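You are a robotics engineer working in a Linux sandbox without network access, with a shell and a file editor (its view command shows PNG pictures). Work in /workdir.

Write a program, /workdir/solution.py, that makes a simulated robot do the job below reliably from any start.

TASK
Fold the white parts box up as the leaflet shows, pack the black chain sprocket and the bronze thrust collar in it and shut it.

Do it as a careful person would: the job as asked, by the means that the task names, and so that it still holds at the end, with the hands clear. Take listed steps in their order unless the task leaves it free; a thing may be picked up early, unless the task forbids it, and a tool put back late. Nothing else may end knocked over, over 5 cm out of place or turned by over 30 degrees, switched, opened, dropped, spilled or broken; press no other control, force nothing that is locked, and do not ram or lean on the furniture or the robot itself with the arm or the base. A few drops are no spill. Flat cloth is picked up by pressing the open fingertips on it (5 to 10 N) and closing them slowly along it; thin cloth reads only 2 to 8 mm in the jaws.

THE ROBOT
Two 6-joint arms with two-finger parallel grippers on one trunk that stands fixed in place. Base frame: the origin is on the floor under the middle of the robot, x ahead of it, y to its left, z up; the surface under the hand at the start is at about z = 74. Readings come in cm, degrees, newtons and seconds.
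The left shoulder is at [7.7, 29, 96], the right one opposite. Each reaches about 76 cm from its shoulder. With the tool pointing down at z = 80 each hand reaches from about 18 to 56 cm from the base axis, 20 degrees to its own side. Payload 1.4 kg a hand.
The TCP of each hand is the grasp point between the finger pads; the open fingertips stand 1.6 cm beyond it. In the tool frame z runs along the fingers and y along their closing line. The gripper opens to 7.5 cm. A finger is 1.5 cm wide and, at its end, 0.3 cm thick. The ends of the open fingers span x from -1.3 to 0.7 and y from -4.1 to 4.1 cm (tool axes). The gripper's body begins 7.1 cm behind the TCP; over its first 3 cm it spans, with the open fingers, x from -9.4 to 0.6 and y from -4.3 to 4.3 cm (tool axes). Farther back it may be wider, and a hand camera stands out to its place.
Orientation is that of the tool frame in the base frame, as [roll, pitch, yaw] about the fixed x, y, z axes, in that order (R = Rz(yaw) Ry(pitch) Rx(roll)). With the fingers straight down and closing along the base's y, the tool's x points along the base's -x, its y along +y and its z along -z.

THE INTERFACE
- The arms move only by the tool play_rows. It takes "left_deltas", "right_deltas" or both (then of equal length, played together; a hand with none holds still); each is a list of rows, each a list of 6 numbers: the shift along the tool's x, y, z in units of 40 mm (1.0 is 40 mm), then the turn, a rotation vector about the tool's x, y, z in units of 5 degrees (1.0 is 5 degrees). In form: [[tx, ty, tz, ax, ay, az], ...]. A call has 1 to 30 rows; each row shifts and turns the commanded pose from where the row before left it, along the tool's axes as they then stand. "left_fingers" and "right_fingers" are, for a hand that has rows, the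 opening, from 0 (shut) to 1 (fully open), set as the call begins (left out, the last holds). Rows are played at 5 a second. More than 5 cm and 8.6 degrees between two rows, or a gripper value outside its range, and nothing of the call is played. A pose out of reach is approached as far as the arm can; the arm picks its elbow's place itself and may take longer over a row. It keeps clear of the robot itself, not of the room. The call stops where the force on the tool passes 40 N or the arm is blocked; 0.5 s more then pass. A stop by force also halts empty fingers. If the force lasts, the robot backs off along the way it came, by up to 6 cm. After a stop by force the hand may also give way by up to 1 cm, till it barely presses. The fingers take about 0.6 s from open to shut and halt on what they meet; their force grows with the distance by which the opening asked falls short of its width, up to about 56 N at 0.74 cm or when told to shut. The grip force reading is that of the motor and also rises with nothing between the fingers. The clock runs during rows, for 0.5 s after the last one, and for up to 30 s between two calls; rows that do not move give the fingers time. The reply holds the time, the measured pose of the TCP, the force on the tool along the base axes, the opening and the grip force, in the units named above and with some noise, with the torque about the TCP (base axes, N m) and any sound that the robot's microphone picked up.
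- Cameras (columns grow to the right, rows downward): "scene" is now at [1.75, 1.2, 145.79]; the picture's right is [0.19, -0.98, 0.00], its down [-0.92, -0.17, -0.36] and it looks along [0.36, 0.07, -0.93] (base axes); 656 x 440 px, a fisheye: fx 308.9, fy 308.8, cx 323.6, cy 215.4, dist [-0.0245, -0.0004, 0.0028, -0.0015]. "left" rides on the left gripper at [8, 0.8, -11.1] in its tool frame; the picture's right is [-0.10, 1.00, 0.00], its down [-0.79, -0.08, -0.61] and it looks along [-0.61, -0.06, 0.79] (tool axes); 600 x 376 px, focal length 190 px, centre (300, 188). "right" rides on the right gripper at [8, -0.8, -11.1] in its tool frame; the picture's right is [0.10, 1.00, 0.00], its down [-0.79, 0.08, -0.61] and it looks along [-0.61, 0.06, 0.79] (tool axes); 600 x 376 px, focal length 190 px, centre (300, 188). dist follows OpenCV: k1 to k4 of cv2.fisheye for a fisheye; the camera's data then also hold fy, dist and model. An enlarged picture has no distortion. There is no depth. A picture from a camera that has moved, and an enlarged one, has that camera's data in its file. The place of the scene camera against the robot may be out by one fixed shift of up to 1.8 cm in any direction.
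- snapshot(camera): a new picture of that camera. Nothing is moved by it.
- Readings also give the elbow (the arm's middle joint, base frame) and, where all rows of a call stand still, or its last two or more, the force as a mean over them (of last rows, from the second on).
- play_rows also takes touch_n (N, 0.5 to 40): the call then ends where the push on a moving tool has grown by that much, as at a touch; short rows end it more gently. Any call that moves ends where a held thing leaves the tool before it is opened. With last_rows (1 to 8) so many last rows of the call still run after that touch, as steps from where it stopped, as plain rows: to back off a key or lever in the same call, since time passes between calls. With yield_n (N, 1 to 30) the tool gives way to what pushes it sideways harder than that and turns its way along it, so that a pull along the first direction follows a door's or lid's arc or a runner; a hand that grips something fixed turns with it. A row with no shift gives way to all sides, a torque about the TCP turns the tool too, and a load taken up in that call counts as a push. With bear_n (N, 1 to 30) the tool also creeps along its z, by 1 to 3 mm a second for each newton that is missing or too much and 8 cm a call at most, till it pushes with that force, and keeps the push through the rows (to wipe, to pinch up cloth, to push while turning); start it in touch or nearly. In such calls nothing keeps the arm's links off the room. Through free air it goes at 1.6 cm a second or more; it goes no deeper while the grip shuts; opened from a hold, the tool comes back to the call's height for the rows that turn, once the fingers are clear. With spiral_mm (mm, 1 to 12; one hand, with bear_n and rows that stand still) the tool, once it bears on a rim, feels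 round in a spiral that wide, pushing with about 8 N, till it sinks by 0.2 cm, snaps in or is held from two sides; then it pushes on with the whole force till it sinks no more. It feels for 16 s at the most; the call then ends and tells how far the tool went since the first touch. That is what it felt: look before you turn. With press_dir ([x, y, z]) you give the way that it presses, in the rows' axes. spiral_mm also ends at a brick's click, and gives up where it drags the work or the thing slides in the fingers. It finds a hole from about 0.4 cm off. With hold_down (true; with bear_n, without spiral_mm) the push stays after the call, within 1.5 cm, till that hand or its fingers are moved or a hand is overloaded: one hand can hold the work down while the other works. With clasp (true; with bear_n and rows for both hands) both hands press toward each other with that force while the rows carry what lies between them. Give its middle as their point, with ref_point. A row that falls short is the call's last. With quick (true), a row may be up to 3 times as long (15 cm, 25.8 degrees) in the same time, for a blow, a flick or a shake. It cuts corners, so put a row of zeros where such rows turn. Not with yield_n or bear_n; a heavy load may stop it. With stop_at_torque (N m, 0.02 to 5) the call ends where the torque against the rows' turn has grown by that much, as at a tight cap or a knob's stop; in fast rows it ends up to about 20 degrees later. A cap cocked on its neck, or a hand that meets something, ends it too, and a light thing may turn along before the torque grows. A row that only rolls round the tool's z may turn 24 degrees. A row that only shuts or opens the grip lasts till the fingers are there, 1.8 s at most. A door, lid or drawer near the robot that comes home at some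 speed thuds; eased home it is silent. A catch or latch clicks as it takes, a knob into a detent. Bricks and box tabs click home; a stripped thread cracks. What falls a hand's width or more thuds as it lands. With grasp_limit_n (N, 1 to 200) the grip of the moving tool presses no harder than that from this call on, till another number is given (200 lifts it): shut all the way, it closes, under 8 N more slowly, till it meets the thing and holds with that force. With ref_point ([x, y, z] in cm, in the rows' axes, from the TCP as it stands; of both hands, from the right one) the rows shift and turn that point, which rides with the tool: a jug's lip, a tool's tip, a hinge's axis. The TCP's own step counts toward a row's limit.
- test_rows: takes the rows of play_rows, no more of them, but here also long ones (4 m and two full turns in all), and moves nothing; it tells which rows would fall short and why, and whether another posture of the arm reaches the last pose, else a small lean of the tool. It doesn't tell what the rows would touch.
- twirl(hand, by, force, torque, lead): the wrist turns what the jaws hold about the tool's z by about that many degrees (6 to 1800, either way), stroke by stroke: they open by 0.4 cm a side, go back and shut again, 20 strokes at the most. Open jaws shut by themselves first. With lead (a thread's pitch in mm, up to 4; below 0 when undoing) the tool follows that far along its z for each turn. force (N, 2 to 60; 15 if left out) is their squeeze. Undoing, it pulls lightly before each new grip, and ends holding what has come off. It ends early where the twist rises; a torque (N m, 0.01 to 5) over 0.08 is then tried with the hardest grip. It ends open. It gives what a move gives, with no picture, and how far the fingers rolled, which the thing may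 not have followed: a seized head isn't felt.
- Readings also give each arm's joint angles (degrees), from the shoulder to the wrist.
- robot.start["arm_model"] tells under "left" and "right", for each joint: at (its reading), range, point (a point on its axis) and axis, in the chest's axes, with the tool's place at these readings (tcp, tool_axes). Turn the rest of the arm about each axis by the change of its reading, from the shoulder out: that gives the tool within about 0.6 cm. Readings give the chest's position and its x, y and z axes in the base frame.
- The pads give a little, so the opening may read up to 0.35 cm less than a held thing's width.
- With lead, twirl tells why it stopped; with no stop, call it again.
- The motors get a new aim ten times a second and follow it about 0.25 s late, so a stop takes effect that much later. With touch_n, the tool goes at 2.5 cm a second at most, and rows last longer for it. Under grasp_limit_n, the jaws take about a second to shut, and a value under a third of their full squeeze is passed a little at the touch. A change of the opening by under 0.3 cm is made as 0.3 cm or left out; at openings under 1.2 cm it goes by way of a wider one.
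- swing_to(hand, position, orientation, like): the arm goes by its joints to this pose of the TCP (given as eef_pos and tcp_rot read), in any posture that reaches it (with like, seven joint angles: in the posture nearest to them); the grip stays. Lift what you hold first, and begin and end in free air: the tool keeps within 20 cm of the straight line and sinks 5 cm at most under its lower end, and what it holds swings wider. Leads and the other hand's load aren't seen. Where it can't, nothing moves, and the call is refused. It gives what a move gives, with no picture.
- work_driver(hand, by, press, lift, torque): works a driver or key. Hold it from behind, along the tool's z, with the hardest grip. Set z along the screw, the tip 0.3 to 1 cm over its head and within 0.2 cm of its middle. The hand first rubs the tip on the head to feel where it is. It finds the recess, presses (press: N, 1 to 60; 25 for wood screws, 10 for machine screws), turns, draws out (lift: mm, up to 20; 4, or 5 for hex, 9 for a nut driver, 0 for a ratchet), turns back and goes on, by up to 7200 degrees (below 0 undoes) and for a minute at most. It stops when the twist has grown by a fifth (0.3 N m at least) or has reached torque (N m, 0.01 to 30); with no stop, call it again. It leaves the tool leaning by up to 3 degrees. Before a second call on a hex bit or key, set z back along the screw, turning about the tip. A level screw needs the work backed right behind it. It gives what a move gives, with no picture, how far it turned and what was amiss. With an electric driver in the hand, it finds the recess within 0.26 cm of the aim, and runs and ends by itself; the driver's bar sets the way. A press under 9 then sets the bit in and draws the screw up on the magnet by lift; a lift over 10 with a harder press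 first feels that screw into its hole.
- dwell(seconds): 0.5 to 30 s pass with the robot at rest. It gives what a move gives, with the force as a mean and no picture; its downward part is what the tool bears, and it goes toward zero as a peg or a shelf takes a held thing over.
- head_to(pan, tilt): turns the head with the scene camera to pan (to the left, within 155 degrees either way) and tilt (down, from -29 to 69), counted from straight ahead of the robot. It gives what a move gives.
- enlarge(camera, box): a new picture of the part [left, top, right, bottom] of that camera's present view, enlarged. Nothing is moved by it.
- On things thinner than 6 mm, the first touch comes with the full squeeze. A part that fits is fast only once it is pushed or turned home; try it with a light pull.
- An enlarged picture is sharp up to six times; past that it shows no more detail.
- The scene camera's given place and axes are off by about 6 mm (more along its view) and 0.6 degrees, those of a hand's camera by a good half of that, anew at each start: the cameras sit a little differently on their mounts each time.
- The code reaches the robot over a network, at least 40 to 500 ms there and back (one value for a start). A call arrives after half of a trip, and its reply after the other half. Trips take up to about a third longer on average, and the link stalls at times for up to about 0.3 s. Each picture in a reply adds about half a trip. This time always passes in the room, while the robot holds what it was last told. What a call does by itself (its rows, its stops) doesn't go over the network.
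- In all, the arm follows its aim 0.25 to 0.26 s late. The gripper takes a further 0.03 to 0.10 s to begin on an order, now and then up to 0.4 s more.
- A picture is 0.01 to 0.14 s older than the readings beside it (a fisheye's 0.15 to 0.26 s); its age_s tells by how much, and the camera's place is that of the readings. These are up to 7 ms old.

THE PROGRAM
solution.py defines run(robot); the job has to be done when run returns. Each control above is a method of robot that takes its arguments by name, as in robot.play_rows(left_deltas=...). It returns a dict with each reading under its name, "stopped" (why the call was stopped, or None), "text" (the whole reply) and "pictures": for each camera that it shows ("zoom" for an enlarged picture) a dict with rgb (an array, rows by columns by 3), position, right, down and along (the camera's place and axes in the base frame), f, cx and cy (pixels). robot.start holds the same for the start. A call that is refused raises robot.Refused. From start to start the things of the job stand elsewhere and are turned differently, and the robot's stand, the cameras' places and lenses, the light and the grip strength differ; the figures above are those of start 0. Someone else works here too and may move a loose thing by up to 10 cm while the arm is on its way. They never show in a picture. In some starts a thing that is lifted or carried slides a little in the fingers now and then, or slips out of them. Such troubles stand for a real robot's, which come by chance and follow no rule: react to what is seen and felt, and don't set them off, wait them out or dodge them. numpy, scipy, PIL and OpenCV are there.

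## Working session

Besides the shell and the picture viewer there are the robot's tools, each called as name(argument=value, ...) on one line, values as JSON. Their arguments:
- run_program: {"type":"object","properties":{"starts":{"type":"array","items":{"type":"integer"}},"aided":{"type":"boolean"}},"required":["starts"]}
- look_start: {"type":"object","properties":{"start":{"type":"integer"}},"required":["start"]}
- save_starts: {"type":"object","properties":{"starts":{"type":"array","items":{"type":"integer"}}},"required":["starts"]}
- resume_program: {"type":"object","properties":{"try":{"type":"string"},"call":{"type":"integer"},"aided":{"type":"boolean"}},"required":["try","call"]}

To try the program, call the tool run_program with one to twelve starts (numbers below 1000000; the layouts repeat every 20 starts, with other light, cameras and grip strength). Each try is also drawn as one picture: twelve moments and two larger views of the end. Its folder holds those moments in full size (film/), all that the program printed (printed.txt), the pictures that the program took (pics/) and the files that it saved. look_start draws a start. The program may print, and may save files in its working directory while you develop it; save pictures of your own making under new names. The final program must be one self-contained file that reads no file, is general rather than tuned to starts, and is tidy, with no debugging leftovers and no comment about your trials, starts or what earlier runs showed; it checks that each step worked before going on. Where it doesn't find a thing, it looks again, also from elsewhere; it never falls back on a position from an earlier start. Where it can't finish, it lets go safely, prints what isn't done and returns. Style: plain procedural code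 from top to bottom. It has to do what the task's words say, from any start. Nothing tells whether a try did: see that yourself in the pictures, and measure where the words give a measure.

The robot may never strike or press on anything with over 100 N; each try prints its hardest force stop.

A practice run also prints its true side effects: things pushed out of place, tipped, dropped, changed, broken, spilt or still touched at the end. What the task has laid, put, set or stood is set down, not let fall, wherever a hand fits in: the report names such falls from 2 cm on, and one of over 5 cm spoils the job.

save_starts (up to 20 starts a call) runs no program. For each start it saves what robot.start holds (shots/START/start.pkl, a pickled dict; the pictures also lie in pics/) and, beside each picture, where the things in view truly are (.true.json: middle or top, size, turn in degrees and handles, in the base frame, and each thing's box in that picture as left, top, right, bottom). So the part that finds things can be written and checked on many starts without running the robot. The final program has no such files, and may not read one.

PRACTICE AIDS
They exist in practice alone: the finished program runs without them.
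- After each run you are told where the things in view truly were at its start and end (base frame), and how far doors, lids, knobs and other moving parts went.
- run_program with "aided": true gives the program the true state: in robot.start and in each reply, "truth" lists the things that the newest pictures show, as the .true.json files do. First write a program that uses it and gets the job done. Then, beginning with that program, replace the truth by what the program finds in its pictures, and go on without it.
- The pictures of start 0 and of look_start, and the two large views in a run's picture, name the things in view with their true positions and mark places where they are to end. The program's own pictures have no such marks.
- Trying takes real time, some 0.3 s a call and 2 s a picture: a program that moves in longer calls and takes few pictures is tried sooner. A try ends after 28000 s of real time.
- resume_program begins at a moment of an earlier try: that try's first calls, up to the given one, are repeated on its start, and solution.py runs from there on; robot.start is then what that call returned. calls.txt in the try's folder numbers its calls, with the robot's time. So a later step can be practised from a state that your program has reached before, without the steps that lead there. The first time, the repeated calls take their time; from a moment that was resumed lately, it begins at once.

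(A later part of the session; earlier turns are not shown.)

run_program(starts=[65,71,51,52,53,54,55,56], aided=true)

```text
start 65: the program ran to its end; ended at 1167 s after 599 calls; force stops 0; side effects: none; picture: runs/095_start65/film.png
truly, at the start (base frame, cm): white parts box middle [38.7, 28.8, 74.1], turned 0.0 degrees; black chain sprocket middle [41.0, 1.5, 74.8], turned -163.0 degrees; white parts box inside top [38.7, 29.0, 74.3], turned 0.0 degrees; bronze thrust collar middle [30.7, -0.3, 74.8], turned 179.0 degrees; white parts box left side middle [28.3, 28.9, 74.1], turned to -0.0 degrees (shut 90.0, open 0.0); white parts box left front ear middle [28.3, 18.6, 74.1], turned to -0.0 degrees (shut 90.0, open 0.0); white parts box front wall middle [38.7, 18.4, 74.1], turned to -0.0 degrees (shut 90.0, open 0.0); white parts box left back ear middle [28.3, 39.1, 74.1], turned to 0.0 degrees (shut 90.0, open 0.0); white parts box wall top middle [38.7, 15.3, 74.1], turned to -0.0 degrees (shut 90.0, open 0.0); white parts box back wall middle [38.7, 39.3, 74.1], turned to -0.0 degrees (shut 90.0, open 0.0); white parts box inner wall middle [38.6, 12.3, 74.1], turned to -0.0 degrees (shut 90.0, open 0.0); white parts box right side middle [49.1, 28.8, 74.1], turned to -0.0 degrees (shut 90.0, open 0.0); white parts box right front ear middle [49.1, 18.6, 74.1], turned to -0.0 degrees (shut 90.0, open 0.0); white parts box left lid wing middle [29.4, 49.5, 74.1], turned to 0.0 degrees (shut 90.0, open 0.0); white parts box right back ear middle [49.1, 39.1, 74.1], turned to 0.0 degrees (shut 90.0, open 0.0); white parts box lid middle [38.7, 49.2, 74.1], turned to 0.0 degrees (shut 90.0, open 0.0)
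truly, at the end (base frame, cm): white parts box middle [38.4, 2.8, 74.1], turned 3.0 degrees; black chain sprocket middle [35.9, 1.8, 75.1], turned -112.0 degrees; white parts box inside top [38.4, 3.0, 74.3], turned 3.0 degrees; bronze thrust collar middle [41.9, 0.0, 75.1], turned -139.0 degrees; white parts box lid flap middle [36.9, 29.6, 81.0], turned to 75.7 degrees (shut 90.0, open 0.0); white parts box left lid wing middle [30.2, 22.1, 78.8], turned to 93.2 degrees (shut 90.0, open 0.0); white parts box lid middle [37.3, 22.8, 76.7], turned to 10.9 degrees (shut 90.0, open 0.0); white parts box right lid wing middle [44.3, 22.9, 78.8], turned to 93.0 degrees (shut 90.0, open 0.0); white parts box left back ear middle [33.3, 10.0, 76.9], turned to 87.9 degrees (shut 90.0, open 0.0); white parts box back wall middle [37.8, 13.2, 74.4], turned to 5.5 degrees (shut 90.0, open 0.0); white parts box right back ear middle [42.8, 10.9, 77.0], turned to 81.6 degrees (shut 90.0, open 0.0); white parts box wall top middle [38.9, -4.5, 79.7], turned to 81.1 degrees (shut 90.0, open 0.0); white parts box front wall middle [38.9, -4.8, 76.9], turned to 89.6 degrees (shut 90.0, open 0.0); white parts box inner wall middle [38.8, -4.1, 77.0], turned to 98.1 degrees (shut 90.0, open 0.0); white parts box left side middle [30.8, 2.4, 76.9], turned to 89.8 degrees (shut 90.0, open 0.0); box leaflet middle [69.4, 34.3, 87.3], turned -91.0 degrees
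truly, parts that move: white parts box left side turns from 90 (shut) to 0 (open) degrees: -0 at the start, -0 to 131.3 on the way, 89.8 at the end; white parts box left front ear turns from 90 (shut) to 0 (open) degrees: -0 at the start, -0 to 146.5 on the way, 89.6 at the end; white parts box front wall turns from 90 (shut) to 0 (open) degrees: -0 at the start, -0.2 to 90.5 on the way, 89.6 at the end; white parts box left back ear turns from 90 (shut) to 0 (open) degrees: 0 at the start, 0 to 150.1 on the way, 87.9 at the end; white parts box wall top turns from 90 (shut) to 0 (open) degrees: -0 at the start, -0.3 to 82.5 on the way, 81.1 at the end; white parts box back wall turns from 90 (shut) to 0 (open) degrees: -0 at the start, -6.5 to 6.5 on the way, 5.5 at the end; white parts box inner wall turns from 90 (shut) to 0 (open) degrees: -0 at the start, -0 to 132.1 on the way, 98.1 at the end; white parts box right side turns from 90 (shut) to 0 (open) degrees: -0 at the start, -0 to 134.4 on the way, 88.8 at the end
1167 #599 end front=90 top=81 inner=98 back=6 lid=11 flap=76 s-=90 w-=93 e-+=88 w+=93 e++=82 B[38.4, 2.8, 74.1],3,0
real 1304

start 71: the program ran to its end; ended at 1291 s after 608 calls; force stops 1, the hardest at 40 N; side effects: none; picture: runs/095_start71/film.png
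truly, at the start (base frame, cm): white parts box middle [28.4, 18.3, 74.1], turned -17.0 degrees; black chain sprocket middle [36.8, -6.4, 74.8], turned 119.0 degrees; white parts box inside top [28.4, 18.4, 74.3], turned -17.0 degrees; bronze thrust collar middle [27.3, -12.2, 74.8], turned -147.0 degrees; white parts box right back ear middle [41.4, 25.0, 74.1], turned to 0.0 degrees (shut 90.0, open 0.0); white parts box back wall middle [31.5, 28.2, 74.1], turned to -0.0 degrees (shut 90.0, open 0.0); white parts box right side middle [38.3, 15.2, 74.1], turned to -0.0 degrees (shut 90.0, open 0.0); white parts box right lid wing middle [43.4, 35.2, 74.1], turned to 0.0 degrees (shut 90.0, open 0.0); white parts box lid middle [34.5, 37.7, 74.1], turned to 0.0 degrees (shut 90.0, open 0.0); white parts box left back ear middle [21.5, 31.2, 74.1], turned to 0.0 degrees (shut 90.0, open 0.0); white parts box right front ear middle [35.2, 5.4, 74.1], turned to -0.0 degrees (shut 90.0, open 0.0); white parts box left side middle [18.4, 21.4, 74.1], turned to -0.0 degrees (shut 90.0, open 0.0); white parts box left lid wing middle [25.7, 40.8, 74.1], turned to 0.0 degrees (shut 90.0, open 0.0); white parts box front wall middle [25.3, 8.3, 74.1], turned to -0.0 degrees (shut 90.0, open 0.0); white parts box lid flap middle [37.3, 46.7, 74.1], turned to 0.0 degrees (shut 90.0, open 0.0); white parts box wall top middle [24.3, 5.4, 74.1], turned to -0.0 degrees (shut 90.0, open 0.0)
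truly, at the end (base frame, cm): white parts box middle [36.9, -3.3, 74.1], turned -6.0 degrees; black chain sprocket middle [34.0, -3.1, 75.1], turned 166.0 degrees; white parts box inside top [36.9, -3.1, 74.3], turned -6.0 degrees; bronze thrust collar middle [40.0, -6.6, 75.1], turned -100.0 degrees; white parts box wall top middle [36.1, -10.6, 79.7], turned to 86.6 degrees (shut 90.0, open 0.0); white parts box front wall middle [36.1, -10.9, 76.9], turned to 89.5 degrees (shut 90.0, open 0.0); white parts box inner wall middle [36.1, -10.2, 77.0], turned to 92.6 degrees (shut 90.0, open 0.0); white parts box lid flap middle [36.2, -9.8, 76.7], turned to 85.0 degrees (shut 90.0, open 0.0); white parts box left back ear middle [33.1, 4.5, 76.9], turned to 89.5 degrees (shut 90.0, open 0.0); white parts box back wall middle [37.8, 4.4, 76.9], turned to 87.9 degrees (shut 90.0, open 0.0); white parts box lid middle [37.0, -2.6, 79.3], turned to 94.8 degrees (shut 90.0, open 0.0); white parts box left side middle [29.3, -2.4, 76.9], turned to 89.9 degrees (shut 90.0, open 0.0); white parts box left lid wing middle [29.9, -2.0, 77.2], turned to 92.3 degrees (shut 90.0, open 0.0); white parts box right back ear middle [42.4, 3.5, 76.9], turned to 89.6 degrees (shut 90.0, open 0.0); box leaflet middle [68.3, 30.9, 87.3], turned -92.0 degrees; white parts box right side middle [44.5, -4.1, 76.9], turned to 89.7 degrees (shut 90.0, open 0.0)
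truly, parts that move: white parts box right back ear turns from 90 (shut) to 0 (open) degrees: 0 at the start, -1.1 to 147.1 on the way, 89.6 at the end; white parts box back wall turns from 90 (shut) to 0 (open) degrees: -0 at the start, -2.5 to 90.5 on the way, 87.9 at the end; white parts box right side turns from 90 (shut) to 0 (open) degrees: -0 at the start, -0 to 134.9 on the way, 89.7 at the end; white parts box right lid wing turns from 90 (shut) to 0 (open) degrees: 0 at the start, 0 to 156.4 on the way, 90.6 at the end; white parts box lid turns from 90 (shut) to 0 (open) degrees: 0 at the start, -0.5 to 94.8 on the way, 94.8 at the end; white parts box left back ear turns from 90 (shut) to 0 (open) degrees: 0 at the start, 0 to 149.1 on the way, 89.5 at the end; white parts box right front ear turns from 90 (shut) to 0 (open) degrees: -0 at the start, -1.2 to 146.6 on the way, 89.6 at the end; white parts box left side turns from 90 (shut) to 0 (open) degrees: -0 at the start, -0 to 128.3 on the way, 89.9 at the end
1290 #608 end front=90 top=87 inner=93 back=88 lid=95 flap=85 s-=90 w-=92 e-+=90 s+=90 e++=90 B[36.9, -3.3, 74.1],-6,0
real 1419

start 51: the program ran to its end; ended at 1173 s after 632 calls; force stops 2, the hardest at 40 N; side effects: none; picture: runs/095_start51/film.png
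truly, at the start (base frame, cm): white parts box middle [28.4, 18.3, 74.1], turned -17.0 degrees; black chain sprocket middle [36.8, -6.3, 74.8], turned 120.0 degrees; white parts box inside top [28.4, 18.4, 74.3], turned -17.0 degrees; bronze thrust collar middle [27.3, -12.2, 74.8], turned -147.0 degrees; white parts box right side middle [38.3, 15.2, 74.1], turned to -0.0 degrees (shut 90.0, open 0.0); white parts box right back ear middle [41.4, 25.0, 74.1], turned to 0.0 degrees (shut 90.0, open 0.0); white parts box back wall middle [31.5, 28.2, 74.1], turned to -0.0 degrees (shut 90.0, open 0.0); white parts box right front ear middle [35.2, 5.4, 74.1], turned to -0.0 degrees (shut 90.0, open 0.0); white parts box front wall middle [25.3, 8.3, 74.1], turned to -0.0 degrees (shut 90.0, open 0.0); white parts box left side middle [18.4, 21.4, 74.1], turned to -0.0 degrees (shut 90.0, open 0.0); white parts box wall top middle [24.3, 5.4, 74.1], turned to -0.0 degrees (shut 90.0, open 0.0); white parts box left back ear middle [21.5, 31.2, 74.1], turned to 0.0 degrees (shut 90.0, open 0.0); white parts box right lid wing middle [43.4, 35.2, 74.1], turned to 0.0 degrees (shut 90.0, open 0.0); white parts box lid middle [34.4, 37.7, 74.1], turned to 0.0 degrees (shut 90.0, open 0.0); white parts box inner wall middle [23.4, 2.5, 74.1], turned to -0.0 degrees (shut 90.0, open 0.0); white parts box left lid wing middle [25.7, 40.8, 74.1], turned to 0.0 degrees (shut 90.0, open 0.0)
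truly, at the end (base frame, cm): white parts box middle [39.5, -3.5, 74.1], turned -4.0 degrees; black chain sprocket middle [36.2, -3.8, 75.1], turned 163.0 degrees; white parts box inside top [39.5, -3.3, 74.3], turned -4.0 degrees; bronze thrust collar middle [42.3, -6.0, 75.1], turned -107.0 degrees; white parts box wall top middle [39.0, -10.8, 79.7], turned to 88.0 degrees (shut 90.0, open 0.0); white parts box front wall middle [39.0, -11.1, 76.9], turned to 89.5 degrees (shut 90.0, open 0.0); white parts box inner wall middle [39.0, -10.4, 77.0], turned to 91.2 degrees (shut 90.0, open 0.0); white parts box lid flap middle [39.0, -10.0, 76.7], turned to 85.0 degrees (shut 90.0, open 0.0); white parts box left back ear middle [35.4, 4.2, 76.9], turned to 89.5 degrees (shut 90.0, open 0.0); white parts box back wall middle [40.1, 4.3, 76.9], turned to 87.9 degrees (shut 90.0, open 0.0); white parts box left side middle [31.9, -2.9, 76.9], turned to 89.8 degrees (shut 90.0, open 0.0); white parts box left lid wing middle [32.4, -2.4, 77.2], turned to 90.0 degrees (shut 90.0, open 0.0); white parts box lid middle [39.6, -2.8, 79.3], turned to 94.8 degrees (shut 90.0, open 0.0); white parts box right back ear middle [44.8, 3.5, 76.9], turned to 89.5 degrees (shut 90.0, open 0.0); box leaflet middle [68.3, 30.9, 87.3], turned -92.0 degrees
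truly, parts that move: white parts box right side turns from 90 (shut) to 0 (open) degrees: -0 at the start, -0 to 133.9 on the way, 90.1 at the end; white parts box right back ear turns from 90 (shut) to 0 (open) degrees: 0 at the start, 0 to 151.2 on the way, 89.5 at the end; white parts box back wall turns from 90 (shut) to 0 (open) degrees: -0 at the start, -2.5 to 90.5 on the way, 87.9 at the end; white parts box right front ear turns from 90 (shut) to 0 (open) degrees: -0 at the start, -0 to 146.5 on the way, 89.6 at the end; white parts box front wall turns from 90 (shut) to 0 (open) degrees: -0 at the start, -0.2 to 90.5 on the way, 89.5 at the end; white parts box left side turns from 90 (shut) to 0 (open) degrees: -0 at the start, -0 to 131.3 on the way, 89.8 at the end; white parts box wall top turns from 90 (shut) to 0 (open) degrees: -0 at the start, -0.3 to 89 on the way, 88 at the end; white parts box left back ear turns from 90 (shut) to 0 (open) degrees: 0 at the start, 0 to 149.5 on the way, 89.5 at the end
a part isn't where it was; trying again
the left hand stopped short: stopped in row 2 (left hand): the force on the tool passed its limit at 40 N (the readings are from after the stop); the commanded pose is now the measured one; trying again
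1173 #632 end front=90 top=88 inner=91 back=88 lid=95 flap=85 s-=90 w-=90 e-+=90 e++=90 B[39.5, -3.5, 74.1],-4,0
real 1310

start 52: the program ran to its end; ended at 1299 s after 619 calls; force stops 2, the hardest at 40 N; side effects: none; picture: runs/095_start52/film.png
truly, at the start (base frame, cm): white parts box middle [40.9, 16.2, 74.1], turned -27.0 degrees; black chain sprocket middle [37.1, -7.8, 74.8], turned 108.0 degrees; white parts box inside top [40.9, 16.3, 74.3], turned -27.0 degrees; bronze thrust collar middle [54.0, -16.6, 74.8], turned -32.0 degrees; white parts box left lid wing middle [42.0, 38.8, 74.1], turned to 0.0 degrees (shut 90.0, open 0.0); white parts box left back ear middle [36.3, 30.1, 74.1], turned to 0.0 degrees (shut 90.0, open 0.0); white parts box left side middle [31.6, 20.9, 74.1], turned to -0.0 degrees (shut 90.0, open 0.0); white parts box lid middle [50.1, 34.3, 74.1], turned to 0.0 degrees (shut 90.0, open 0.0); white parts box lid flap middle [54.4, 42.7, 74.1], turned to 0.0 degrees (shut 90.0, open 0.0); white parts box back wall middle [45.6, 25.5, 74.1], turned to -0.0 degrees (shut 90.0, open 0.0); white parts box left front ear middle [26.9, 11.8, 74.1], turned to -0.0 degrees (shut 90.0, open 0.0); white parts box right lid wing middle [58.6, 30.3, 74.1], turned to 0.0 degrees (shut 90.0, open 0.0)
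truly, at the end (base frame, cm): white parts box middle [36.1, -4.9, 74.1], turned -6.0 degrees; black chain sprocket middle [33.5, -5.3, 75.1], turned 159.0 degrees; white parts box inside top [36.1, -4.7, 74.3], turned -6.0 degrees; bronze thrust collar middle [38.9, -7.8, 75.1], turned -11.0 degrees; white parts box wall top middle [35.3, -12.2, 79.7], turned to 86.1 degrees (shut 90.0, open 0.0); white parts box front wall middle [35.2, -12.5, 76.9], turned to 89.5 degrees (shut 90.0, open 0.0); white parts box inner wall middle [35.3, -11.8, 77.0], turned to 93.1 degrees (shut 90.0, open 0.0); white parts box lid flap middle [35.4, -11.4, 77.2], turned to 86.8 degrees (shut 90.0, open 0.0); white parts box lid middle [36.2, -4.2, 79.5], turned to 93.1 degrees (shut 90.0, open 0.0); white parts box left side middle [28.5, -4.0, 76.9], turned to 91.2 degrees (shut 90.0, open 0.0); white parts box left lid wing middle [29.1, -3.7, 77.4], turned to 93.1 degrees (shut 90.0, open 0.0); white parts box left back ear middle [32.3, 2.9, 76.8], turned to 89.5 degrees (shut 90.0, open 0.0); white parts box right lid wing middle [43.0, -5.2, 77.4], turned to 96.5 degrees (shut 90.0, open 0.0); white parts box right side middle [43.7, -5.7, 76.9], turned to 89.4 degrees (shut 90.0, open 0.0); white parts box back wall middle [37.0, 2.8, 76.9], turned to 87.8 degrees (shut 90.0, open 0.0); white parts box right back ear middle [41.6, 1.9, 76.9], turned to 89.5 degrees (shut 90.0, open 0.0)
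truly, parts that move: white parts box left lid wing turns from 90 (shut) to 0 (open) degrees: 0 at the start, 0 to 157.4 on the way, 93.1 at the end; white parts box left back ear turns from 90 (shut) to 0 (open) degrees: 0 at the start, 0 to 150.6 on the way, 89.5 at the end; white parts box left side turns from 90 (shut) to 0 (open) degrees: -0 at the start, -0 to 128.7 on the way, 91.2 at the end; white parts box lid turns from 90 (shut) to 0 (open) degrees: 0 at the start, -0.3 to 93.1 on the way, 93.1 at the end; white parts box lid flap turns from 90 (shut) to 0 (open) degrees: 0 at the start, 0 to 114.5 on the way, 86.8 at the end; white parts box back wall turns from 90 (shut) to 0 (open) degrees: -0 at the start, -2.9 to 90.5 on the way, 87.8 at the end; white parts box left front ear turns from 90 (shut) to 0 (open) degrees: -0 at the start, -0 to 146.4 on the way, 89.6 at the end; white parts box right lid wing turns from 90 (shut) to 0 (open) degrees: 0 at the start, 0 to 164 on the way, 96.5 at the end
1298 #619 end front=90 top=86 inner=93 back=88 lid=93 flap=87 s-=91 w-=93 e-+=90 s+=89 w+=96 e++=90 B[36.1, -4.9, 74.1],-6,0
real 1471

start 53: the program ran to its end; ended at 1132 s after 593 calls; force stops 0; side effects: none; picture: runs/095_start53/film.png
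truly, at the start (base frame, cm): white parts box middle [39.7, 19.6, 74.1], turned -4.0 degrees; black chain sprocket middle [48.2, -5.5, 74.8], turned -56.0 degrees; white parts box inside top [39.7, 19.8, 74.3], turned -4.0 degrees; bronze thrust collar middle [44.9, -15.3, 74.8], turned 146.0 degrees; white parts box back wall middle [40.4, 30.0, 74.1], turned to -0.0 degrees (shut 90.0, open 0.0); white parts box left back ear middle [30.0, 30.5, 74.1], turned to 0.0 degrees (shut 90.0, open 0.0); white parts box left side middle [29.3, 20.3, 74.1], turned to -0.0 degrees (shut 90.0, open 0.0); white parts box lid middle [41.1, 39.9, 74.1], turned to 0.0 degrees (shut 90.0, open 0.0); white parts box right back ear middle [50.7, 29.1, 74.1], turned to 0.0 degrees (shut 90.0, open 0.0); white parts box left lid wing middle [31.8, 40.8, 74.1], turned to 0.0 degrees (shut 90.0, open 0.0); white parts box right side middle [50.0, 18.9, 74.1], turned to -0.0 degrees (shut 90.0, open 0.0); white parts box right lid wing middle [50.4, 39.5, 74.1], turned to 0.0 degrees (shut 90.0, open 0.0); white parts box front wall middle [38.9, 9.2, 74.1], turned to -0.0 degrees (shut 90.0, open 0.0); white parts box left front ear middle [28.6, 10.1, 74.1], turned to -0.0 degrees (shut 90.0, open 0.0); white parts box lid flap middle [41.7, 49.3, 74.1], turned to 0.0 degrees (shut 90.0, open 0.0); white parts box wall top middle [38.7, 6.1, 74.1], turned to -0.0 degrees (shut 90.0, open 0.0)
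truly, at the end (base frame, cm): white parts box middle [36.8, 1.7, 74.1], turned -5.0 degrees; black chain sprocket middle [33.9, 1.7, 75.1], turned 0.0 degrees; white parts box inside top [36.8, 1.9, 74.3], turned -5.0 degrees; bronze thrust collar middle [39.0, -1.3, 75.1], turned 165.0 degrees; white parts box left back ear middle [32.8, 9.4, 76.8], turned to 89.5 degrees (shut 90.0, open 0.0); white parts box back wall middle [37.4, 9.4, 76.9], turned to 87.6 degrees (shut 90.0, open 0.0); white parts box wall top middle [36.2, -5.6, 79.7], turned to 84.6 degrees (shut 90.0, open 0.0); white parts box front wall middle [36.2, -6.0, 76.9], turned to 89.5 degrees (shut 90.0, open 0.0); white parts box right back ear middle [42.1, 8.6, 76.9], turned to 89.5 degrees (shut 90.0, open 0.0); white parts box inner wall middle [36.2, -5.3, 77.0], turned to 94.6 degrees (shut 90.0, open 0.0); white parts box lid flap middle [36.3, -4.8, 77.6], turned to 88.1 degrees (shut 90.0, open 0.0); white parts box left lid wing middle [29.6, 2.7, 77.6], turned to 88.4 degrees (shut 90.0, open 0.0); white parts box lid middle [36.8, 2.4, 79.7], turned to 91.6 degrees (shut 90.0, open 0.0); white parts box left side middle [29.2, 2.3, 76.9], turned to 91.2 degrees (shut 90.0, open 0.0); white parts box right lid wing middle [43.9, 1.5, 77.6], turned to 91.5 degrees (shut 90.0, open 0.0)
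truly, parts that move: white parts box back wall turns from 90 (shut) to 0 (open) degrees: -0 at the start, -3.4 to 90.5 on the way, 87.6 at the end; white parts box left back ear turns from 90 (shut) to 0 (open) degrees: 0 at the start, 0 to 150.9 on the way, 89.5 at the end; white parts box left side turns from 90 (shut) to 0 (open) degrees: -0 at the start, -0 to 128.2 on the way, 91.2 at the end; white parts box lid turns from 90 (shut) to 0 (open) degrees: 0 at the start, -0.3 to 91.6 on the way, 91.6 at the end; white parts box right back ear turns from 90 (shut) to 0 (open) degrees: 0 at the start, -0.2 to 151 on the way, 89.5 at the end; white parts box left lid wing turns from 90 (shut) to 0 (open) degrees: 0 at the start, 0 to 152.2 on the way, 88.4 at the end; white parts box right side turns from 90 (shut) to 0 (open) degrees: -0 at the start, -0 to 134.2 on the way, 89.2 at the end; white parts box right lid wing turns from 90 (shut) to 0 (open) degrees: 0 at the start, 0 to 158.7 on the way, 91.5 at the end
a part isn't where it was; trying again
1132 #593 end front=90 top=85 inner=95 back=88 lid=92 flap=88 s-=91 w-=88 e-+=90 w+=92 e++=90 B[36.8, 1.7, 74.1],-5,0
real 1296

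start 54: the program ran to its end; ended at 1084 s after 567 calls; force stops 0; side effects: none; picture: runs/095_start54/film.png
truly, at the start (base frame, cm): white parts box middle [32.8, 12.2, 74.1], turned -37.0 degrees; black chain sprocket middle [24.3, -14.6, 74.8], turned -173.0 degrees; white parts box inside top [32.9, 12.3, 74.3], turned -37.0 degrees; bronze thrust collar middle [48.2, -5.2, 74.8], turned 149.0 degrees; white parts box back wall middle [39.1, 20.5, 74.1], turned to -0.0 degrees (shut 90.0, open 0.0); white parts box left back ear middle [30.7, 26.7, 74.1], turned to 0.0 degrees (shut 90.0, open 0.0); white parts box lid middle [45.1, 28.4, 74.1], turned to 0.0 degrees (shut 90.0, open 0.0); white parts box right back ear middle [47.3, 14.1, 74.1], turned to 0.0 degrees (shut 90.0, open 0.0); white parts box left lid wing middle [37.9, 34.3, 74.1], turned to 0.0 degrees (shut 90.0, open 0.0); white parts box left side middle [24.5, 18.5, 74.1], turned to -0.0 degrees (shut 90.0, open 0.0); white parts box right lid wing middle [52.7, 23.1, 74.1], turned to 0.0 degrees (shut 90.0, open 0.0); white parts box right side middle [41.2, 5.9, 74.1], turned to -0.0 degrees (shut 90.0, open 0.0); white parts box lid flap middle [50.8, 35.9, 74.1], turned to 0.0 degrees (shut 90.0, open 0.0); white parts box front wall middle [26.5, 3.9, 74.1], turned to -0.0 degrees (shut 90.0, open 0.0); white parts box left front ear middle [18.4, 10.3, 74.1], turned to -0.0 degrees (shut 90.0, open 0.0); white parts box right front ear middle [34.9, -2.2, 74.1], turned to -0.0 degrees (shut 90.0, open 0.0)
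truly, at the end (base frame, cm): white parts box middle [38.7, 2.8, 74.1], turned -5.0 degrees; black chain sprocket middle [36.2, 2.3, 75.1], turned -131.0 degrees; white parts box inside top [38.7, 3.0, 74.3], turned -5.0 degrees; bronze thrust collar middle [41.9, -0.5, 75.1], turned -157.0 degrees; white parts box left back ear middle [34.6, 10.5, 76.9], turned to 89.5 degrees (shut 90.0, open 0.0); white parts box back wall middle [39.3, 10.5, 76.9], turned to 87.8 degrees (shut 90.0, open 0.0); white parts box right back ear middle [44.0, 9.7, 76.9], turned to 89.5 degrees (shut 90.0, open 0.0); white parts box wall top middle [38.0, -4.5, 79.7], turned to 81.1 degrees (shut 90.0, open 0.0); white parts box left lid wing middle [31.6, 3.9, 77.3], turned to 91.4 degrees (shut 90.0, open 0.0); white parts box left side middle [31.0, 3.5, 76.9], turned to 90.2 degrees (shut 90.0, open 0.0); white parts box front wall middle [38.0, -4.8, 76.9], turned to 89.6 degrees (shut 90.0, open 0.0); white parts box lid middle [38.7, 3.5, 79.4], turned to 94.2 degrees (shut 90.0, open 0.0); white parts box inner wall middle [38.0, -4.1, 77.0], turned to 98.0 degrees (shut 90.0, open 0.0); white parts box lid flap middle [38.1, -3.7, 76.9], turned to 85.6 degrees (shut 90.0, open 0.0); white parts box right lid wing middle [45.6, 2.7, 77.3], turned to 96.1 degrees (shut 90.0, open 0.0)
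truly, parts that move: white parts box back wall turns from 90 (shut) to 0 (open) degrees: -0 at the start, -4.1 to 90.5 on the way, 87.8 at the end; white parts box left back ear turns from 90 (shut) to 0 (open) degrees: 0 at the start, 0 to 150.6 on the way, 89.5 at the end; white parts box lid turns from 90 (shut) to 0 (open) degrees: 0 at the start, -0.3 to 94.2 on the way, 94.2 at the end; white parts box right back ear turns from 90 (shut) to 0 (open) degrees: 0 at the start, 0 to 151.4 on the way, 89.5 at the end; white parts box left lid wing turns from 90 (shut) to 0 (open) degrees: 0 at the start, 0 to 156.5 on the way, 91.4 at the end; white parts box left side turns from 90 (shut) to 0 (open) degrees: -0 at the start, -0 to 128.7 on the way, 90.2 at the end; white parts box right lid wing turns from 90 (shut) to 0 (open) degrees: 0 at the start, 0 to 166.6 on the way, 96.1 at the end; white parts box right side turns from 90 (shut) to 0 (open) degrees: -0 at the start, -0 to 133 on the way, 89.6 at the end
1084 #567 end front=90 top=81 inner=98 back=88 lid=94 flap=86 s-=90 w-=91 e-+=90 w+=96 e++=90 B[38.7, 2.8, 74.1],-5,0
real 1242

start 55: the program ran to its end; ended at 1198 s after 618 calls; force stops 1, the hardest at 40 N; side effects: none; picture: runs/095_start55/film.png
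truly, at the start (base frame, cm): white parts box middle [31.9, 14.1, 74.1], turned 25.0 degrees; black chain sprocket middle [29.8, -11.8, 74.8], turned -180.0 degrees; white parts box inside top [31.8, 14.2, 74.3], turned 25.0 degrees; bronze thrust collar middle [47.4, -9.5, 74.8], turned 122.0 degrees; white parts box right side middle [41.4, 18.4, 74.1], turned to -0.0 degrees (shut 90.0, open 0.0); white parts box back wall middle [27.5, 23.5, 74.1], turned to -0.0 degrees (shut 90.0, open 0.0); white parts box right back ear middle [37.1, 27.7, 74.1], turned to 0.0 degrees (shut 90.0, open 0.0); white parts box front wall middle [36.2, 4.6, 74.1], turned to -0.0 degrees (shut 90.0, open 0.0); white parts box right front ear middle [45.6, 9.1, 74.1], turned to -0.0 degrees (shut 90.0, open 0.0); white parts box left front ear middle [26.7, 0.4, 74.1], turned to -0.0 degrees (shut 90.0, open 0.0); white parts box inner wall middle [38.8, -1.0, 74.1], turned to -0.0 degrees (shut 90.0, open 0.0); white parts box wall top middle [37.5, 1.8, 74.1], turned to -0.0 degrees (shut 90.0, open 0.0); white parts box left side middle [22.4, 9.7, 74.1], turned to -0.0 degrees (shut 90.0, open 0.0); white parts box left back ear middle [18.2, 19.1, 74.1], turned to 0.0 degrees (shut 90.0, open 0.0); white parts box lid middle [23.4, 32.5, 74.1], turned to -0.0 degrees (shut 90.0, open 0.0); white parts box right lid wing middle [31.7, 36.7, 74.1], turned to 0.0 degrees (shut 90.0, open 0.0)
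truly, at the end (base frame, cm): white parts box middle [39.3, 3.1, 74.1], turned -3.0 degrees; black chain sprocket middle [36.6, 2.2, 75.1], turned -131.0 degrees; white parts box inside top [39.3, 3.3, 74.3], turned -3.0 degrees; bronze thrust collar middle [42.3, -0.2, 75.1], turned -176.0 degrees; white parts box left back ear middle [35.0, 10.7, 76.9], turned to 89.5 degrees (shut 90.0, open 0.0); white parts box back wall middle [39.7, 10.9, 76.9], turned to 87.9 degrees (shut 90.0, open 0.0); white parts box right back ear middle [44.4, 10.2, 76.9], turned to 89.7 degrees (shut 90.0, open 0.0); white parts box wall top middle [38.9, -4.2, 79.7], turned to 82.1 degrees (shut 90.0, open 0.0); white parts box left lid wing middle [32.1, 4.0, 77.2], turned to 89.1 degrees (shut 90.0, open 0.0); white parts box left side middle [31.7, 3.5, 76.9], turned to 90.7 degrees (shut 90.0, open 0.0); white parts box lid middle [39.4, 3.8, 79.3], turned to 94.8 degrees (shut 90.0, open 0.0); white parts box front wall middle [38.9, -4.6, 76.9], turned to 89.5 degrees (shut 90.0, open 0.0); white parts box inner wall middle [38.9, -3.9, 77.0], turned to 97.0 degrees (shut 90.0, open 0.0); white parts box lid flap middle [39.0, -3.4, 76.7], turned to 85.0 degrees (shut 90.0, open 0.0); white parts box right lid wing middle [46.4, 3.2, 77.2], turned to 94.4 degrees (shut 90.0, open 0.0); box leaflet middle [66.4, 21.4, 87.3], turned -82.0 degrees
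truly, parts that move: white parts box right side turns from 90 (shut) to 0 (open) degrees: -0 at the start, -0 to 131.2 on the way, 89.7 at the end; white parts box back wall turns from 90 (shut) to 0 (open) degrees: -0 at the start, -1.9 to 90.5 on the way, 87.9 at the end; white parts box right back ear turns from 90 (shut) to 0 (open) degrees: 0 at the start, 0 to 149.8 on the way, 89.7 at the end; white parts box front wall turns from 90 (shut) to 0 (open) degrees: -0 at the start, -0.1 to 90.5 on the way, 89.5 at the end; white parts box right front ear turns from 90 (shut) to 0 (open) degrees: -0 at the start, -0 to 147.6 on the way, 89.6 at the end; white parts box left front ear turns from 90 (shut) to 0 (open) degrees: -0 at the start, -0 to 146.6 on the way, 89.6 at the end; white parts box inner wall turns from 90 (shut) to 0 (open) degrees: -0 at the start, -0 to 127.9 on the way, 97 at the end; white parts box wall top turns from 90 (shut) to 0 (open) degrees: -0 at the start, -0.3 to 83.7 on the way, 82.1 at the end
1198 #618 end front=90 top=82 inner=97 back=88 lid=95 flap=85 s-=91 w-=89 e-+=90 w+=94 e++=90 B[39.3, 3.1, 74.1],-3,0
real 1366

start 56: the program ran to its end; ended at 1232 s after 597 calls; force stops 0; side effects: none; picture: runs/095_start56/film.png
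truly, at the start (base frame, cm): white parts box middle [41.6, 17.2, 74.1], turned 23.0 degrees; black chain sprocket middle [39.6, -10.8, 74.8], turned 36.0 degrees; white parts box inside top [41.5, 17.4, 74.3], turned 23.0 degrees; bronze thrust collar middle [55.8, -18.3, 74.8], turned 134.0 degrees; white parts box left side middle [32.0, 13.2, 74.1], turned to -0.0 degrees (shut 90.0, open 0.0); white parts box back wall middle [37.5, 26.8, 74.1], turned to -0.0 degrees (shut 90.0, open 0.0); white parts box left back ear middle [28.0, 22.6, 74.1], turned to 0.0 degrees (shut 90.0, open 0.0); white parts box left front ear middle [36.0, 3.7, 74.1], turned to -0.0 degrees (shut 90.0, open 0.0); white parts box front wall middle [45.7, 7.6, 74.1], turned to -0.0 degrees (shut 90.0, open 0.0); white parts box right side middle [51.2, 21.3, 74.1], turned to -0.0 degrees (shut 90.0, open 0.0); white parts box right back ear middle [47.1, 30.7, 74.1], turned to 0.0 degrees (shut 90.0, open 0.0); white parts box lid middle [33.6, 35.9, 74.1], turned to 0.0 degrees (shut 90.0, open 0.0); white parts box left lid wing middle [24.9, 32.6, 74.1], turned to 0.0 degrees (shut 90.0, open 0.0); white parts box wall top middle [46.9, 4.8, 74.1], turned to -0.0 degrees (shut 90.0, open 0.0); white parts box right front ear middle [55.2, 11.9, 74.1], turned to -0.0 degrees (shut 90.0, open 0.0); white parts box inner wall middle [48.1, 2.0, 74.1], turned to -0.0 degrees (shut 90.0, open 0.0)
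truly, at the end (base frame, cm): white parts box middle [38.9, -0.4, 74.1], turned -3.0 degrees; black chain sprocket middle [36.4, -0.9, 75.1], turned 77.0 degrees; white parts box inside top [38.9, -0.3, 74.3], turned -3.0 degrees; bronze thrust collar middle [42.1, -3.5, 75.1], turned -148.0 degrees; white parts box wall top middle [38.5, -7.8, 79.7], turned to 86.1 degrees (shut 90.0, open 0.0); white parts box left back ear middle [34.6, 7.2, 76.9], turned to 89.5 degrees (shut 90.0, open 0.0); white parts box front wall middle [38.5, -8.1, 76.9], turned to 89.5 degrees (shut 90.0, open 0.0); white parts box inner wall middle [38.5, -7.4, 77.0], turned to 93.1 degrees (shut 90.0, open 0.0); white parts box back wall middle [39.3, 7.3, 76.9], turned to 87.8 degrees (shut 90.0, open 0.0); white parts box lid flap middle [38.6, -6.9, 76.7], turned to 85.0 degrees (shut 90.0, open 0.0); white parts box right back ear middle [44.0, 6.7, 76.9], turned to 89.6 degrees (shut 90.0, open 0.0); white parts box left lid wing middle [31.7, 0.4, 77.2], turned to 88.7 degrees (shut 90.0, open 0.0); white parts box lid middle [39.0, 0.3, 79.3], turned to 94.8 degrees (shut 90.0, open 0.0); white parts box left side middle [31.3, 0.0, 76.9], turned to 89.7 degrees (shut 90.0, open 0.0)
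truly, parts that move: white parts box left side turns from 90 (shut) to 0 (open) degrees: -0 at the start, -0 to 132.1 on the way, 89.7 at the end; white parts box back wall turns from 90 (shut) to 0 (open) degrees: -0 at the start, -1.3 to 90.5 on the way, 87.8 at the end; white parts box left back ear turns from 90 (shut) to 0 (open) degrees: 0 at the start, 0 to 150.6 on the way, 89.5 at the end; white parts box left front ear turns from 90 (shut) to 0 (open) degrees: -0 at the start, -0 to 146.5 on the way, 89.6 at the end; white parts box front wall turns from 90 (shut) to 0 (open) degrees: -0 at the start, -0.1 to 90.5 on the way, 89.5 at the end; white parts box right side turns from 90 (shut) to 0 (open) degrees: -0 at the start, -0 to 132.6 on the way, 89.7 at the end; white parts box right back ear turns from 90 (shut) to 0 (open) degrees: 0 at the start, 0 to 151.3 on the way, 89.6 at the end; white parts box lid turns from 90 (shut) to 0 (open) degrees: 0 at the start, -0.3 to 94.8 on the way, 94.8 at the end
1231 #597 end front=90 top=86 inner=93 back=88 lid=95 flap=85 s-=90 w-=89 e-+=90 e++=90 B[38.9, -0.4, 74.1],-3,0
real 1394
```

```bash
cd /workdir && cat tr.sh; f=$(find runs/095_start65 -name trace.txt); grep -n "CHECKPOINT" $f | cut -c1-170 | tail -5; tail -42 $f | cut -c1-230
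```

```text
#!/bin/bash
# tr.sh RUN START FROM TO  : trace lines between call numbers
awk -v a=$3 -v b=$4 '{ if (match($0,/#[0-9]+/)) n=substr($0,RSTART+1,RLENGTH-1)+0; if (n>=a && n<=b) print }' runs/$(printf %03d $1)_start$2/trace.txt | sed 's/  */ /g; s/\[ /[/g; s/ \]/]/g; s/\. / /g; s/\.\]/]/g' | cut -c1-${5:-170}
496:== 917 #466 CHECKPOINT 10 top=81 inner=98 s-=90 w-=93 e--=90 e-+=88 s+=89 w+=93 e++=81 B[44.0, 1.6, 74.2],26,0
525:== 970 #492 CHECKPOINT 11 top=81 inner=98 flap=59 s-=90 w-=93 e--=90 e-+=87 s+=89 w+=93 e++=81 B[44.6, 0.7, 74.2],26,0
526:== 970 #492 CHECKPOINT 12 top=81 inner=98 flap=59 s-=90 w-=93 e--=90 e-+=87 s+=89 w+=93 e++=81 B[44.6, 0.7, 74.2],26,0
586:== 1068 #556 CHECKPOINT 13 front=90 top=81 inner=98 s-=90 w-=93 e--=90 e-+=87 s+=89 e+-=90 e++=81 B[38.5, 2.3, 74.1],2,0
626:== 1154 #590 CHECKPOINT 14 front=90 top=81 inner=98 back=6 lid=11 s-=90 w-=93 e--=90 e-+=88 s+=89 e+-=90 e++=82 B[38.4, 2.8, 74.1],3,0
  look 59 #564 l ok=True 266/0.69 dpose [ 1.8 -2.1] -2.3 {'inner': -2.1, 'flap': -4.8} 0.2s front=90 top=81 inner=98 flap=59 s-=90 w-=93 e--=90 e-+=87 s+=89 w+=93 e+-=91 e++=81 B[38.5, 2.3, 74.1],2,0
#565 lift_lid:9 l [-1.1 29.   2.3] d [-0.1 -0.3  0. ] F [-0.  1.  2.] op 3.94 g 0  front=90 top=81 inner=98 flap=59 s-=90 w-=93 e--=90 e-+=87 s+=89 w+=93 e+-=91 B[38.5, 2.3, 74.1],2,0
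#566 lift_lid:10 l [-1.1 29.   2.3] d [-0.   0.  -0.2] F [0. 3. 1.] op 0.24 g 30  front=90 top=81 inner=98 flap=55 s-=90 w-=93 e--=90 e-+=87 s+=89 w+=93 e+-=91 B[38.5, 2.3, 74.1],2,0
#567 lift_lid:11 l [-1.2 17.3 18.6] d [ 0.1 -0.3 -0.2] F [-3.  5. -2.] op 0.24 g 31  front=90 top=81 inner=98 lid=41 flap=57 s-=90 w-=93 e--=90 e-+=87 s+=89 w+=93 e+-=91 B[38.6, 2.6, 74.4],2,2
#568 lift_lid:12 l [-1.2 17.3 18.6] d [-0.  -0.2 -0.1] F [-2.  4. -3.] op 0.24 g 30  front=90 top=81 inner=98 lid=41 flap=58 s-=90 w-=93 e--=90 e-+=87 s+=89 w+=93 e+-=91 B[38.6, 2.7, 74.4],2,2
#569 lift_lid:13 l [-1.1 26.3 10.8] d [-1.   0.2 -0.1] F [-2.  0.  3.] op 0.24 g 31  front=90 top=81 inner=98 lid=19 flap=50 s-=90 w-=93 e--=90 e-+=87 s+=89 w+=93 e+-=90 B[38.4, 2.8, 74.1],3,0
#570 lift_lid:14 l [-1.1 26.3 10.8] d [ 0.2 -0.1  0. ] F [ 1. -0.  2.] op 4.05 g 0  front=90 top=81 inner=98 lid=17 flap=50 s-=90 w-=93 e--=90 e-+=87 s+=89 w+=93 e+-=90 B[38.4, 2.8, 74.1],3,0
#571 lift_lid:15 l [-1.1 25.  18. ] d [ 0.2 -0.4  0.3] F [-4.  1. -2.] op 4.05 g 0  front=90 top=81 inner=98 lid=17 flap=50 s-=90 w-=93 e--=90 e-+=87 s+=89 w+=93 e+-=90 B[38.4, 2.8, 74.1],3,0
  look 60 #572 l ok=True 229/0.65 dpose [ 1.8 -2.5] -2.2 {'inner': -2.2, 'lid': -5.4, 'flap': 4.2} 1.6s front=90 top=81 inner=98 lid=17 flap=50 s-=90 w-=93 e--=90 e-+=87 s+=89 w+=93 e+-=90 B[38.4, 2.8, 74.1],3,0
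== 1107 #572 lift_lid lid l front=90 top=81 inner=98 lid=17 flap=50 s-=90 w-=93 e--=90 e-+=87 s+=89 w+=93 e+-=90 B[38.4, 2.8, 74.1],3,0
#573 swing_lid:5 l [-1.2 22.5  1.7] d [-0.4 -0.9  0.3] F [-2.  2.  4.] op 0.00 g 42  front=90 top=81 inner=98 flap=146 s-=90 w-=93 e--=90 s+=89 w+=93 e+-=90 B[38.4, 2.8, 74.1],3,0
#574 swing_lid:8 l [-1.2 16.1  8.2] d [ 0.1 -0.1  0.1] F [ 1.  3. -3.] op 0.00 g 42  front=90 top=81 inner=98 back=6 lid=17 flap=107 s-=90 w-=93 e--=90 e-+=87 w+=93 e+-=90 B[38.4, 2.8, 74.1],3,0
#575 swing_lid:8 l [-1.2 12.3  9.6] d [ 0.3 -0.3  0.4] F [ 1.  0. -3.] op 3.71 g 0  front=90 top=81 inner=98 back=6 lid=11 s-=90 w-=93 e--=90 e-+=87 s+=89 e+-=90 e++=82 B[38.4, 2.8, 74.1],3,0
#576 swing_lid:8 l [-1.2  9.6  8.6] d [ 0.1 -0.4  0.1] F [-3.  2.  1.] op 7.51 g 0  front=90 top=81 inner=98 back=6 lid=11 s-=90 w-=93 e--=90 e-+=87 s+=89 e+-=90 e++=82 B[38.4, 2.8, 74.1],3,0
#577 swing_lid:8 l [-1.2  5.8  7.4] d [ 0.3 -0.3  0.1] F [-3.  2.  2.] op 7.51 g 0  front=90 top=81 inner=98 back=6 lid=11 s-=90 w-=93 e--=90 e-+=87 s+=89 e+-=90 e++=82 B[38.4, 2.8, 74.1],3,0
#578 swing_lid:8 l [-1.2  5.   6.6] d [ 0.1 -0.1 -0. ] F [1. 1. 2.] op 7.51 g 0  front=90 top=81 inner=98 back=6 lid=11 s-=90 w-=93 e--=90 e-+=93 s+=89 e+-=90 e++=82 B[38.4, 2.8, 74.1],3,0
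#579 swing_lid:11 r [-1.2 -7.1  6.9] d [-0.3  0.3 -0.5] F [ 1. -0. -2.] op 0.00 g 43  front=90 top=81 inner=98 back=6 lid=11 s-=90 w-=93 e--=90 e-+=93 s+=89 e+-=90 e++=82 B[38.4, 2.8, 74.1],3,0
#580 swing_lid:12 r [ -1.2 -12.5  10.5] d [-0.   0.2 -0.2] F [ 1.  1. -3.] op 0.00 g 43  front=90 top=81 inner=98 back=6 lid=11 s-=90 w-=93 e--=90 e-+=93 s+=89 e+-=90 e++=82 B[38.4, 2.8, 74.1],3,0
== 1126 #580 swing_lid lid l front=90 top=81 inner=98 back=6 lid=11 s-=90 w-=93 e--=90 e-+=93 s+=89 e+-=90 e++=82 B[38.4, 2.8, 74.1],3,0
  look 61 #581 r ok=True 107/0.74 dpose [ 1.8 -2.1] -2.0 {'front': 2.5, 'inner': -2.2, 'back': 84.0, 'lid': 76.0, 'e-+': -3.6, 'e++': 8.3} 4.5s front=90 top=81 inner=98 back=6 lid=11 s-=90 w-=93 e--=90 e-+=93 s+=89 e+-=90 e++=82 B
== 1126 #581 tuck_flap lid l front=90 top=81 inner=98 back=6 lid=11 s-=90 w-=93 e--=90 e-+=93 s+=89 e+-=90 e++=82 B[38.4, 2.8, 74.1],3,0
#582 turn_lid:5 l [-1.1  0.9  5.7] d [ 0.5 -0.4  0.5] F [-3.  3.  1.] op 7.51 g 0  front=90 top=81 inner=98 back=6 lid=11 s-=90 w-=93 e--=90 e-+=88 s+=89 e+-=90 e++=82 B[38.4, 2.8, 74.1],3,0
#583 press_home:7 l [-1.   0.9  5.7] d [ 0.3  0.1 -0.3] F [ 1. -0.  1.] op 7.51 g 0  front=90 top=81 inner=98 back=6 lid=11 s-=90 w-=93 e--=90 e-+=88 s+=89 e+-=90 e++=82 B[38.4, 2.8, 74.1],3,0
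#584 press_home:8 l [-1.   1.2  7.9] d [ 0.1  0.  -0.2] F [-1.  0. -3.] op 7.51 g 0  front=90 top=81 inner=98 back=6 lid=11 s-=90 w-=93 e--=90 e-+=88 s+=89 e+-=90 e++=82 B[38.4, 2.8, 74.1],3,0
  look 62 #585 r ok=True 87/0.71 dpose [ 1.8 -2.2] -2.0 {'front': 3.0, 'inner': -2.2, 'back': 84.0, 'lid': 76.0, 'e++': 8.3} 0.3s front=90 top=81 inner=98 back=6 lid=11 s-=90 w-=93 e--=90 e-+=88 s+=89 e+-=90 e++=82 B[38.4, 2.8, 74
#586 press_home:7 l [-1.   0.9  5.7] d [-2.6  2.9 -3.8] F [0. 0. 2.] op 7.51 g 0  front=90 top=81 inner=98 back=6 lid=11 s-=90 w-=93 e--=90 e-+=88 s+=89 e+-=90 e++=82 B[38.4, 2.8, 74.1],3,0
#587 press_home:8 l [-1.   1.2  7.9] d [-0.5  0.3 -0.3] F [-1. -1. -4.] op 7.51 g 0  front=90 top=81 inner=98 back=6 lid=11 s-=90 w-=93 e--=90 e-+=88 s+=89 e+-=90 e++=82 B[38.4, 2.8, 74.1],3,0
  look 63 #588 r ok=True 88/0.72 dpose [ 1.8 -2.3] -2.3 {'front': 3.4, 'inner': -2.1, 'back': 83.5, 'lid': 76.8, 'e++': 8.3} 0.3s front=90 top=81 inner=98 back=6 lid=11 s-=90 w-=93 e--=90 e-+=88 s+=89 e+-=90 e++=82 B[38.4, 2.8, 74
#589 press_home:11 l [-1.   2.9 13.7] d [-0.1 -0.1  0.1] F [-2. -1. -3.] op 7.51 g 0  front=90 top=81 inner=98 back=6 lid=11 s-=90 w-=93 e--=90 e-+=88 s+=89 e+-=90 e++=82 B[38.4, 2.8, 74.1],3,0
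  look 64 #590 r ok=True 90/0.73 dpose [ 1.8 -2.3] -2.5 {'front': 3.8, 'back': 83.2, 'lid': 77.3, 'e++': 8.3} 0.5s front=90 top=81 inner=98 back=6 lid=11 s-=90 w-=93 e--=90 e-+=88 s+=89 e+-=90 e++=82 B[38.4, 2.8, 74.1],3,0
== 1154 #590 press_home lid l front=90 top=81 inner=98 back=6 lid=11 s-=90 w-=93 e--=90 e-+=88 s+=89 e+-=90 e++=82 B[38.4, 2.8, 74.1],3,0
== 1154 #590 shut_lid  front=90 top=81 inner=98 back=6 lid=11 s-=90 w-=93 e--=90 e-+=88 s+=89 e+-=90 e++=82 B[38.4, 2.8, 74.1],3,0
== 1154 #590 CHECKPOINT 14 front=90 top=81 inner=98 back=6 lid=11 s-=90 w-=93 e--=90 e-+=88 s+=89 e+-=90 e++=82 B[38.4, 2.8, 74.1],3,0
#591 park:3 l [-7.8 33.8 23.6] d [ 0.1 -0.3  0.4] F [ 0. -2. -2.] op 7.51 g 0  front=90 top=81 inner=98 back=6 flap=76 s-=90 w-=93 e--=90 e-+=88 s+=89 e+-=90 e++=82 B[38.4, 2.8, 74.1],3,0
#593 let_go:10 r [ -1.1 -12.7  10.5] d [ 0.3 -0.1  0.2] F [ 1.  1. -2.] op 2.52 g 0  front=90 top=81 inner=98 back=6 flap=76 s-=90 w-=93 e--=90 e-+=88 s+=89 e+-=90 e++=82 B[38.4, 2.8, 74.1],3,0
#594 let_go:11 r [ -1.  -13.   10.9] d [-0.   0.1 -0.2] F [-0.  1. -2.] op 2.52 g 0  front=90 top=81 inner=98 back=6 flap=76 s-=90 w-=93 e--=90 e-+=88 s+=89 e+-=90 e++=82 B[38.4, 2.8, 74.1],3,0
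#595 rise:5 r [ -1. -13.  12.] d [-0.   0.1 -0.4] F [ 0. -1. -3.] op 2.52 g 0  front=90 top=81 inner=98 back=6 flap=76 s-=90 w-=93 e--=90 e-+=88 s+=89 e+-=90 e++=82 B[38.4, 2.8, 74.1],3,0
#596 park:3 r [ -9.4 -35.5  23.8] d [ 0.1  0.1 -0.1] F [-3.  2. -2.] op 2.52 g 0  front=90 top=81 inner=98 back=6 lid=11 flap=76 w-=93 e--=90 e-+=88 w+=93 e+-=90 e++=82 B[38.4, 2.8, 74.1],3,0
== 1166 #597 let_go  front=90 top=81 inner=98 back=6 lid=11 flap=76 s-=90 w-=93 e--=90 e-+=88 w+=93 e++=82 B[38.4, 2.8, 74.1],3,0
== 1167 #599 end front=90 top=81 inner=98 back=6 lid=11 flap=76 s-=90 w-=93 e-+=88 w+=93 e++=82 B[38.4, 2.8, 74.1],3,0
PRINT #599 1167 #599 end front=90 top=81 inner=98 back=6 lid=11 flap=76 s-=90 w-=93 e-+=88 w+=93 e++=82 B[38.4, 2.8, 74.1],3,0
PRINT #599 real 1304
```

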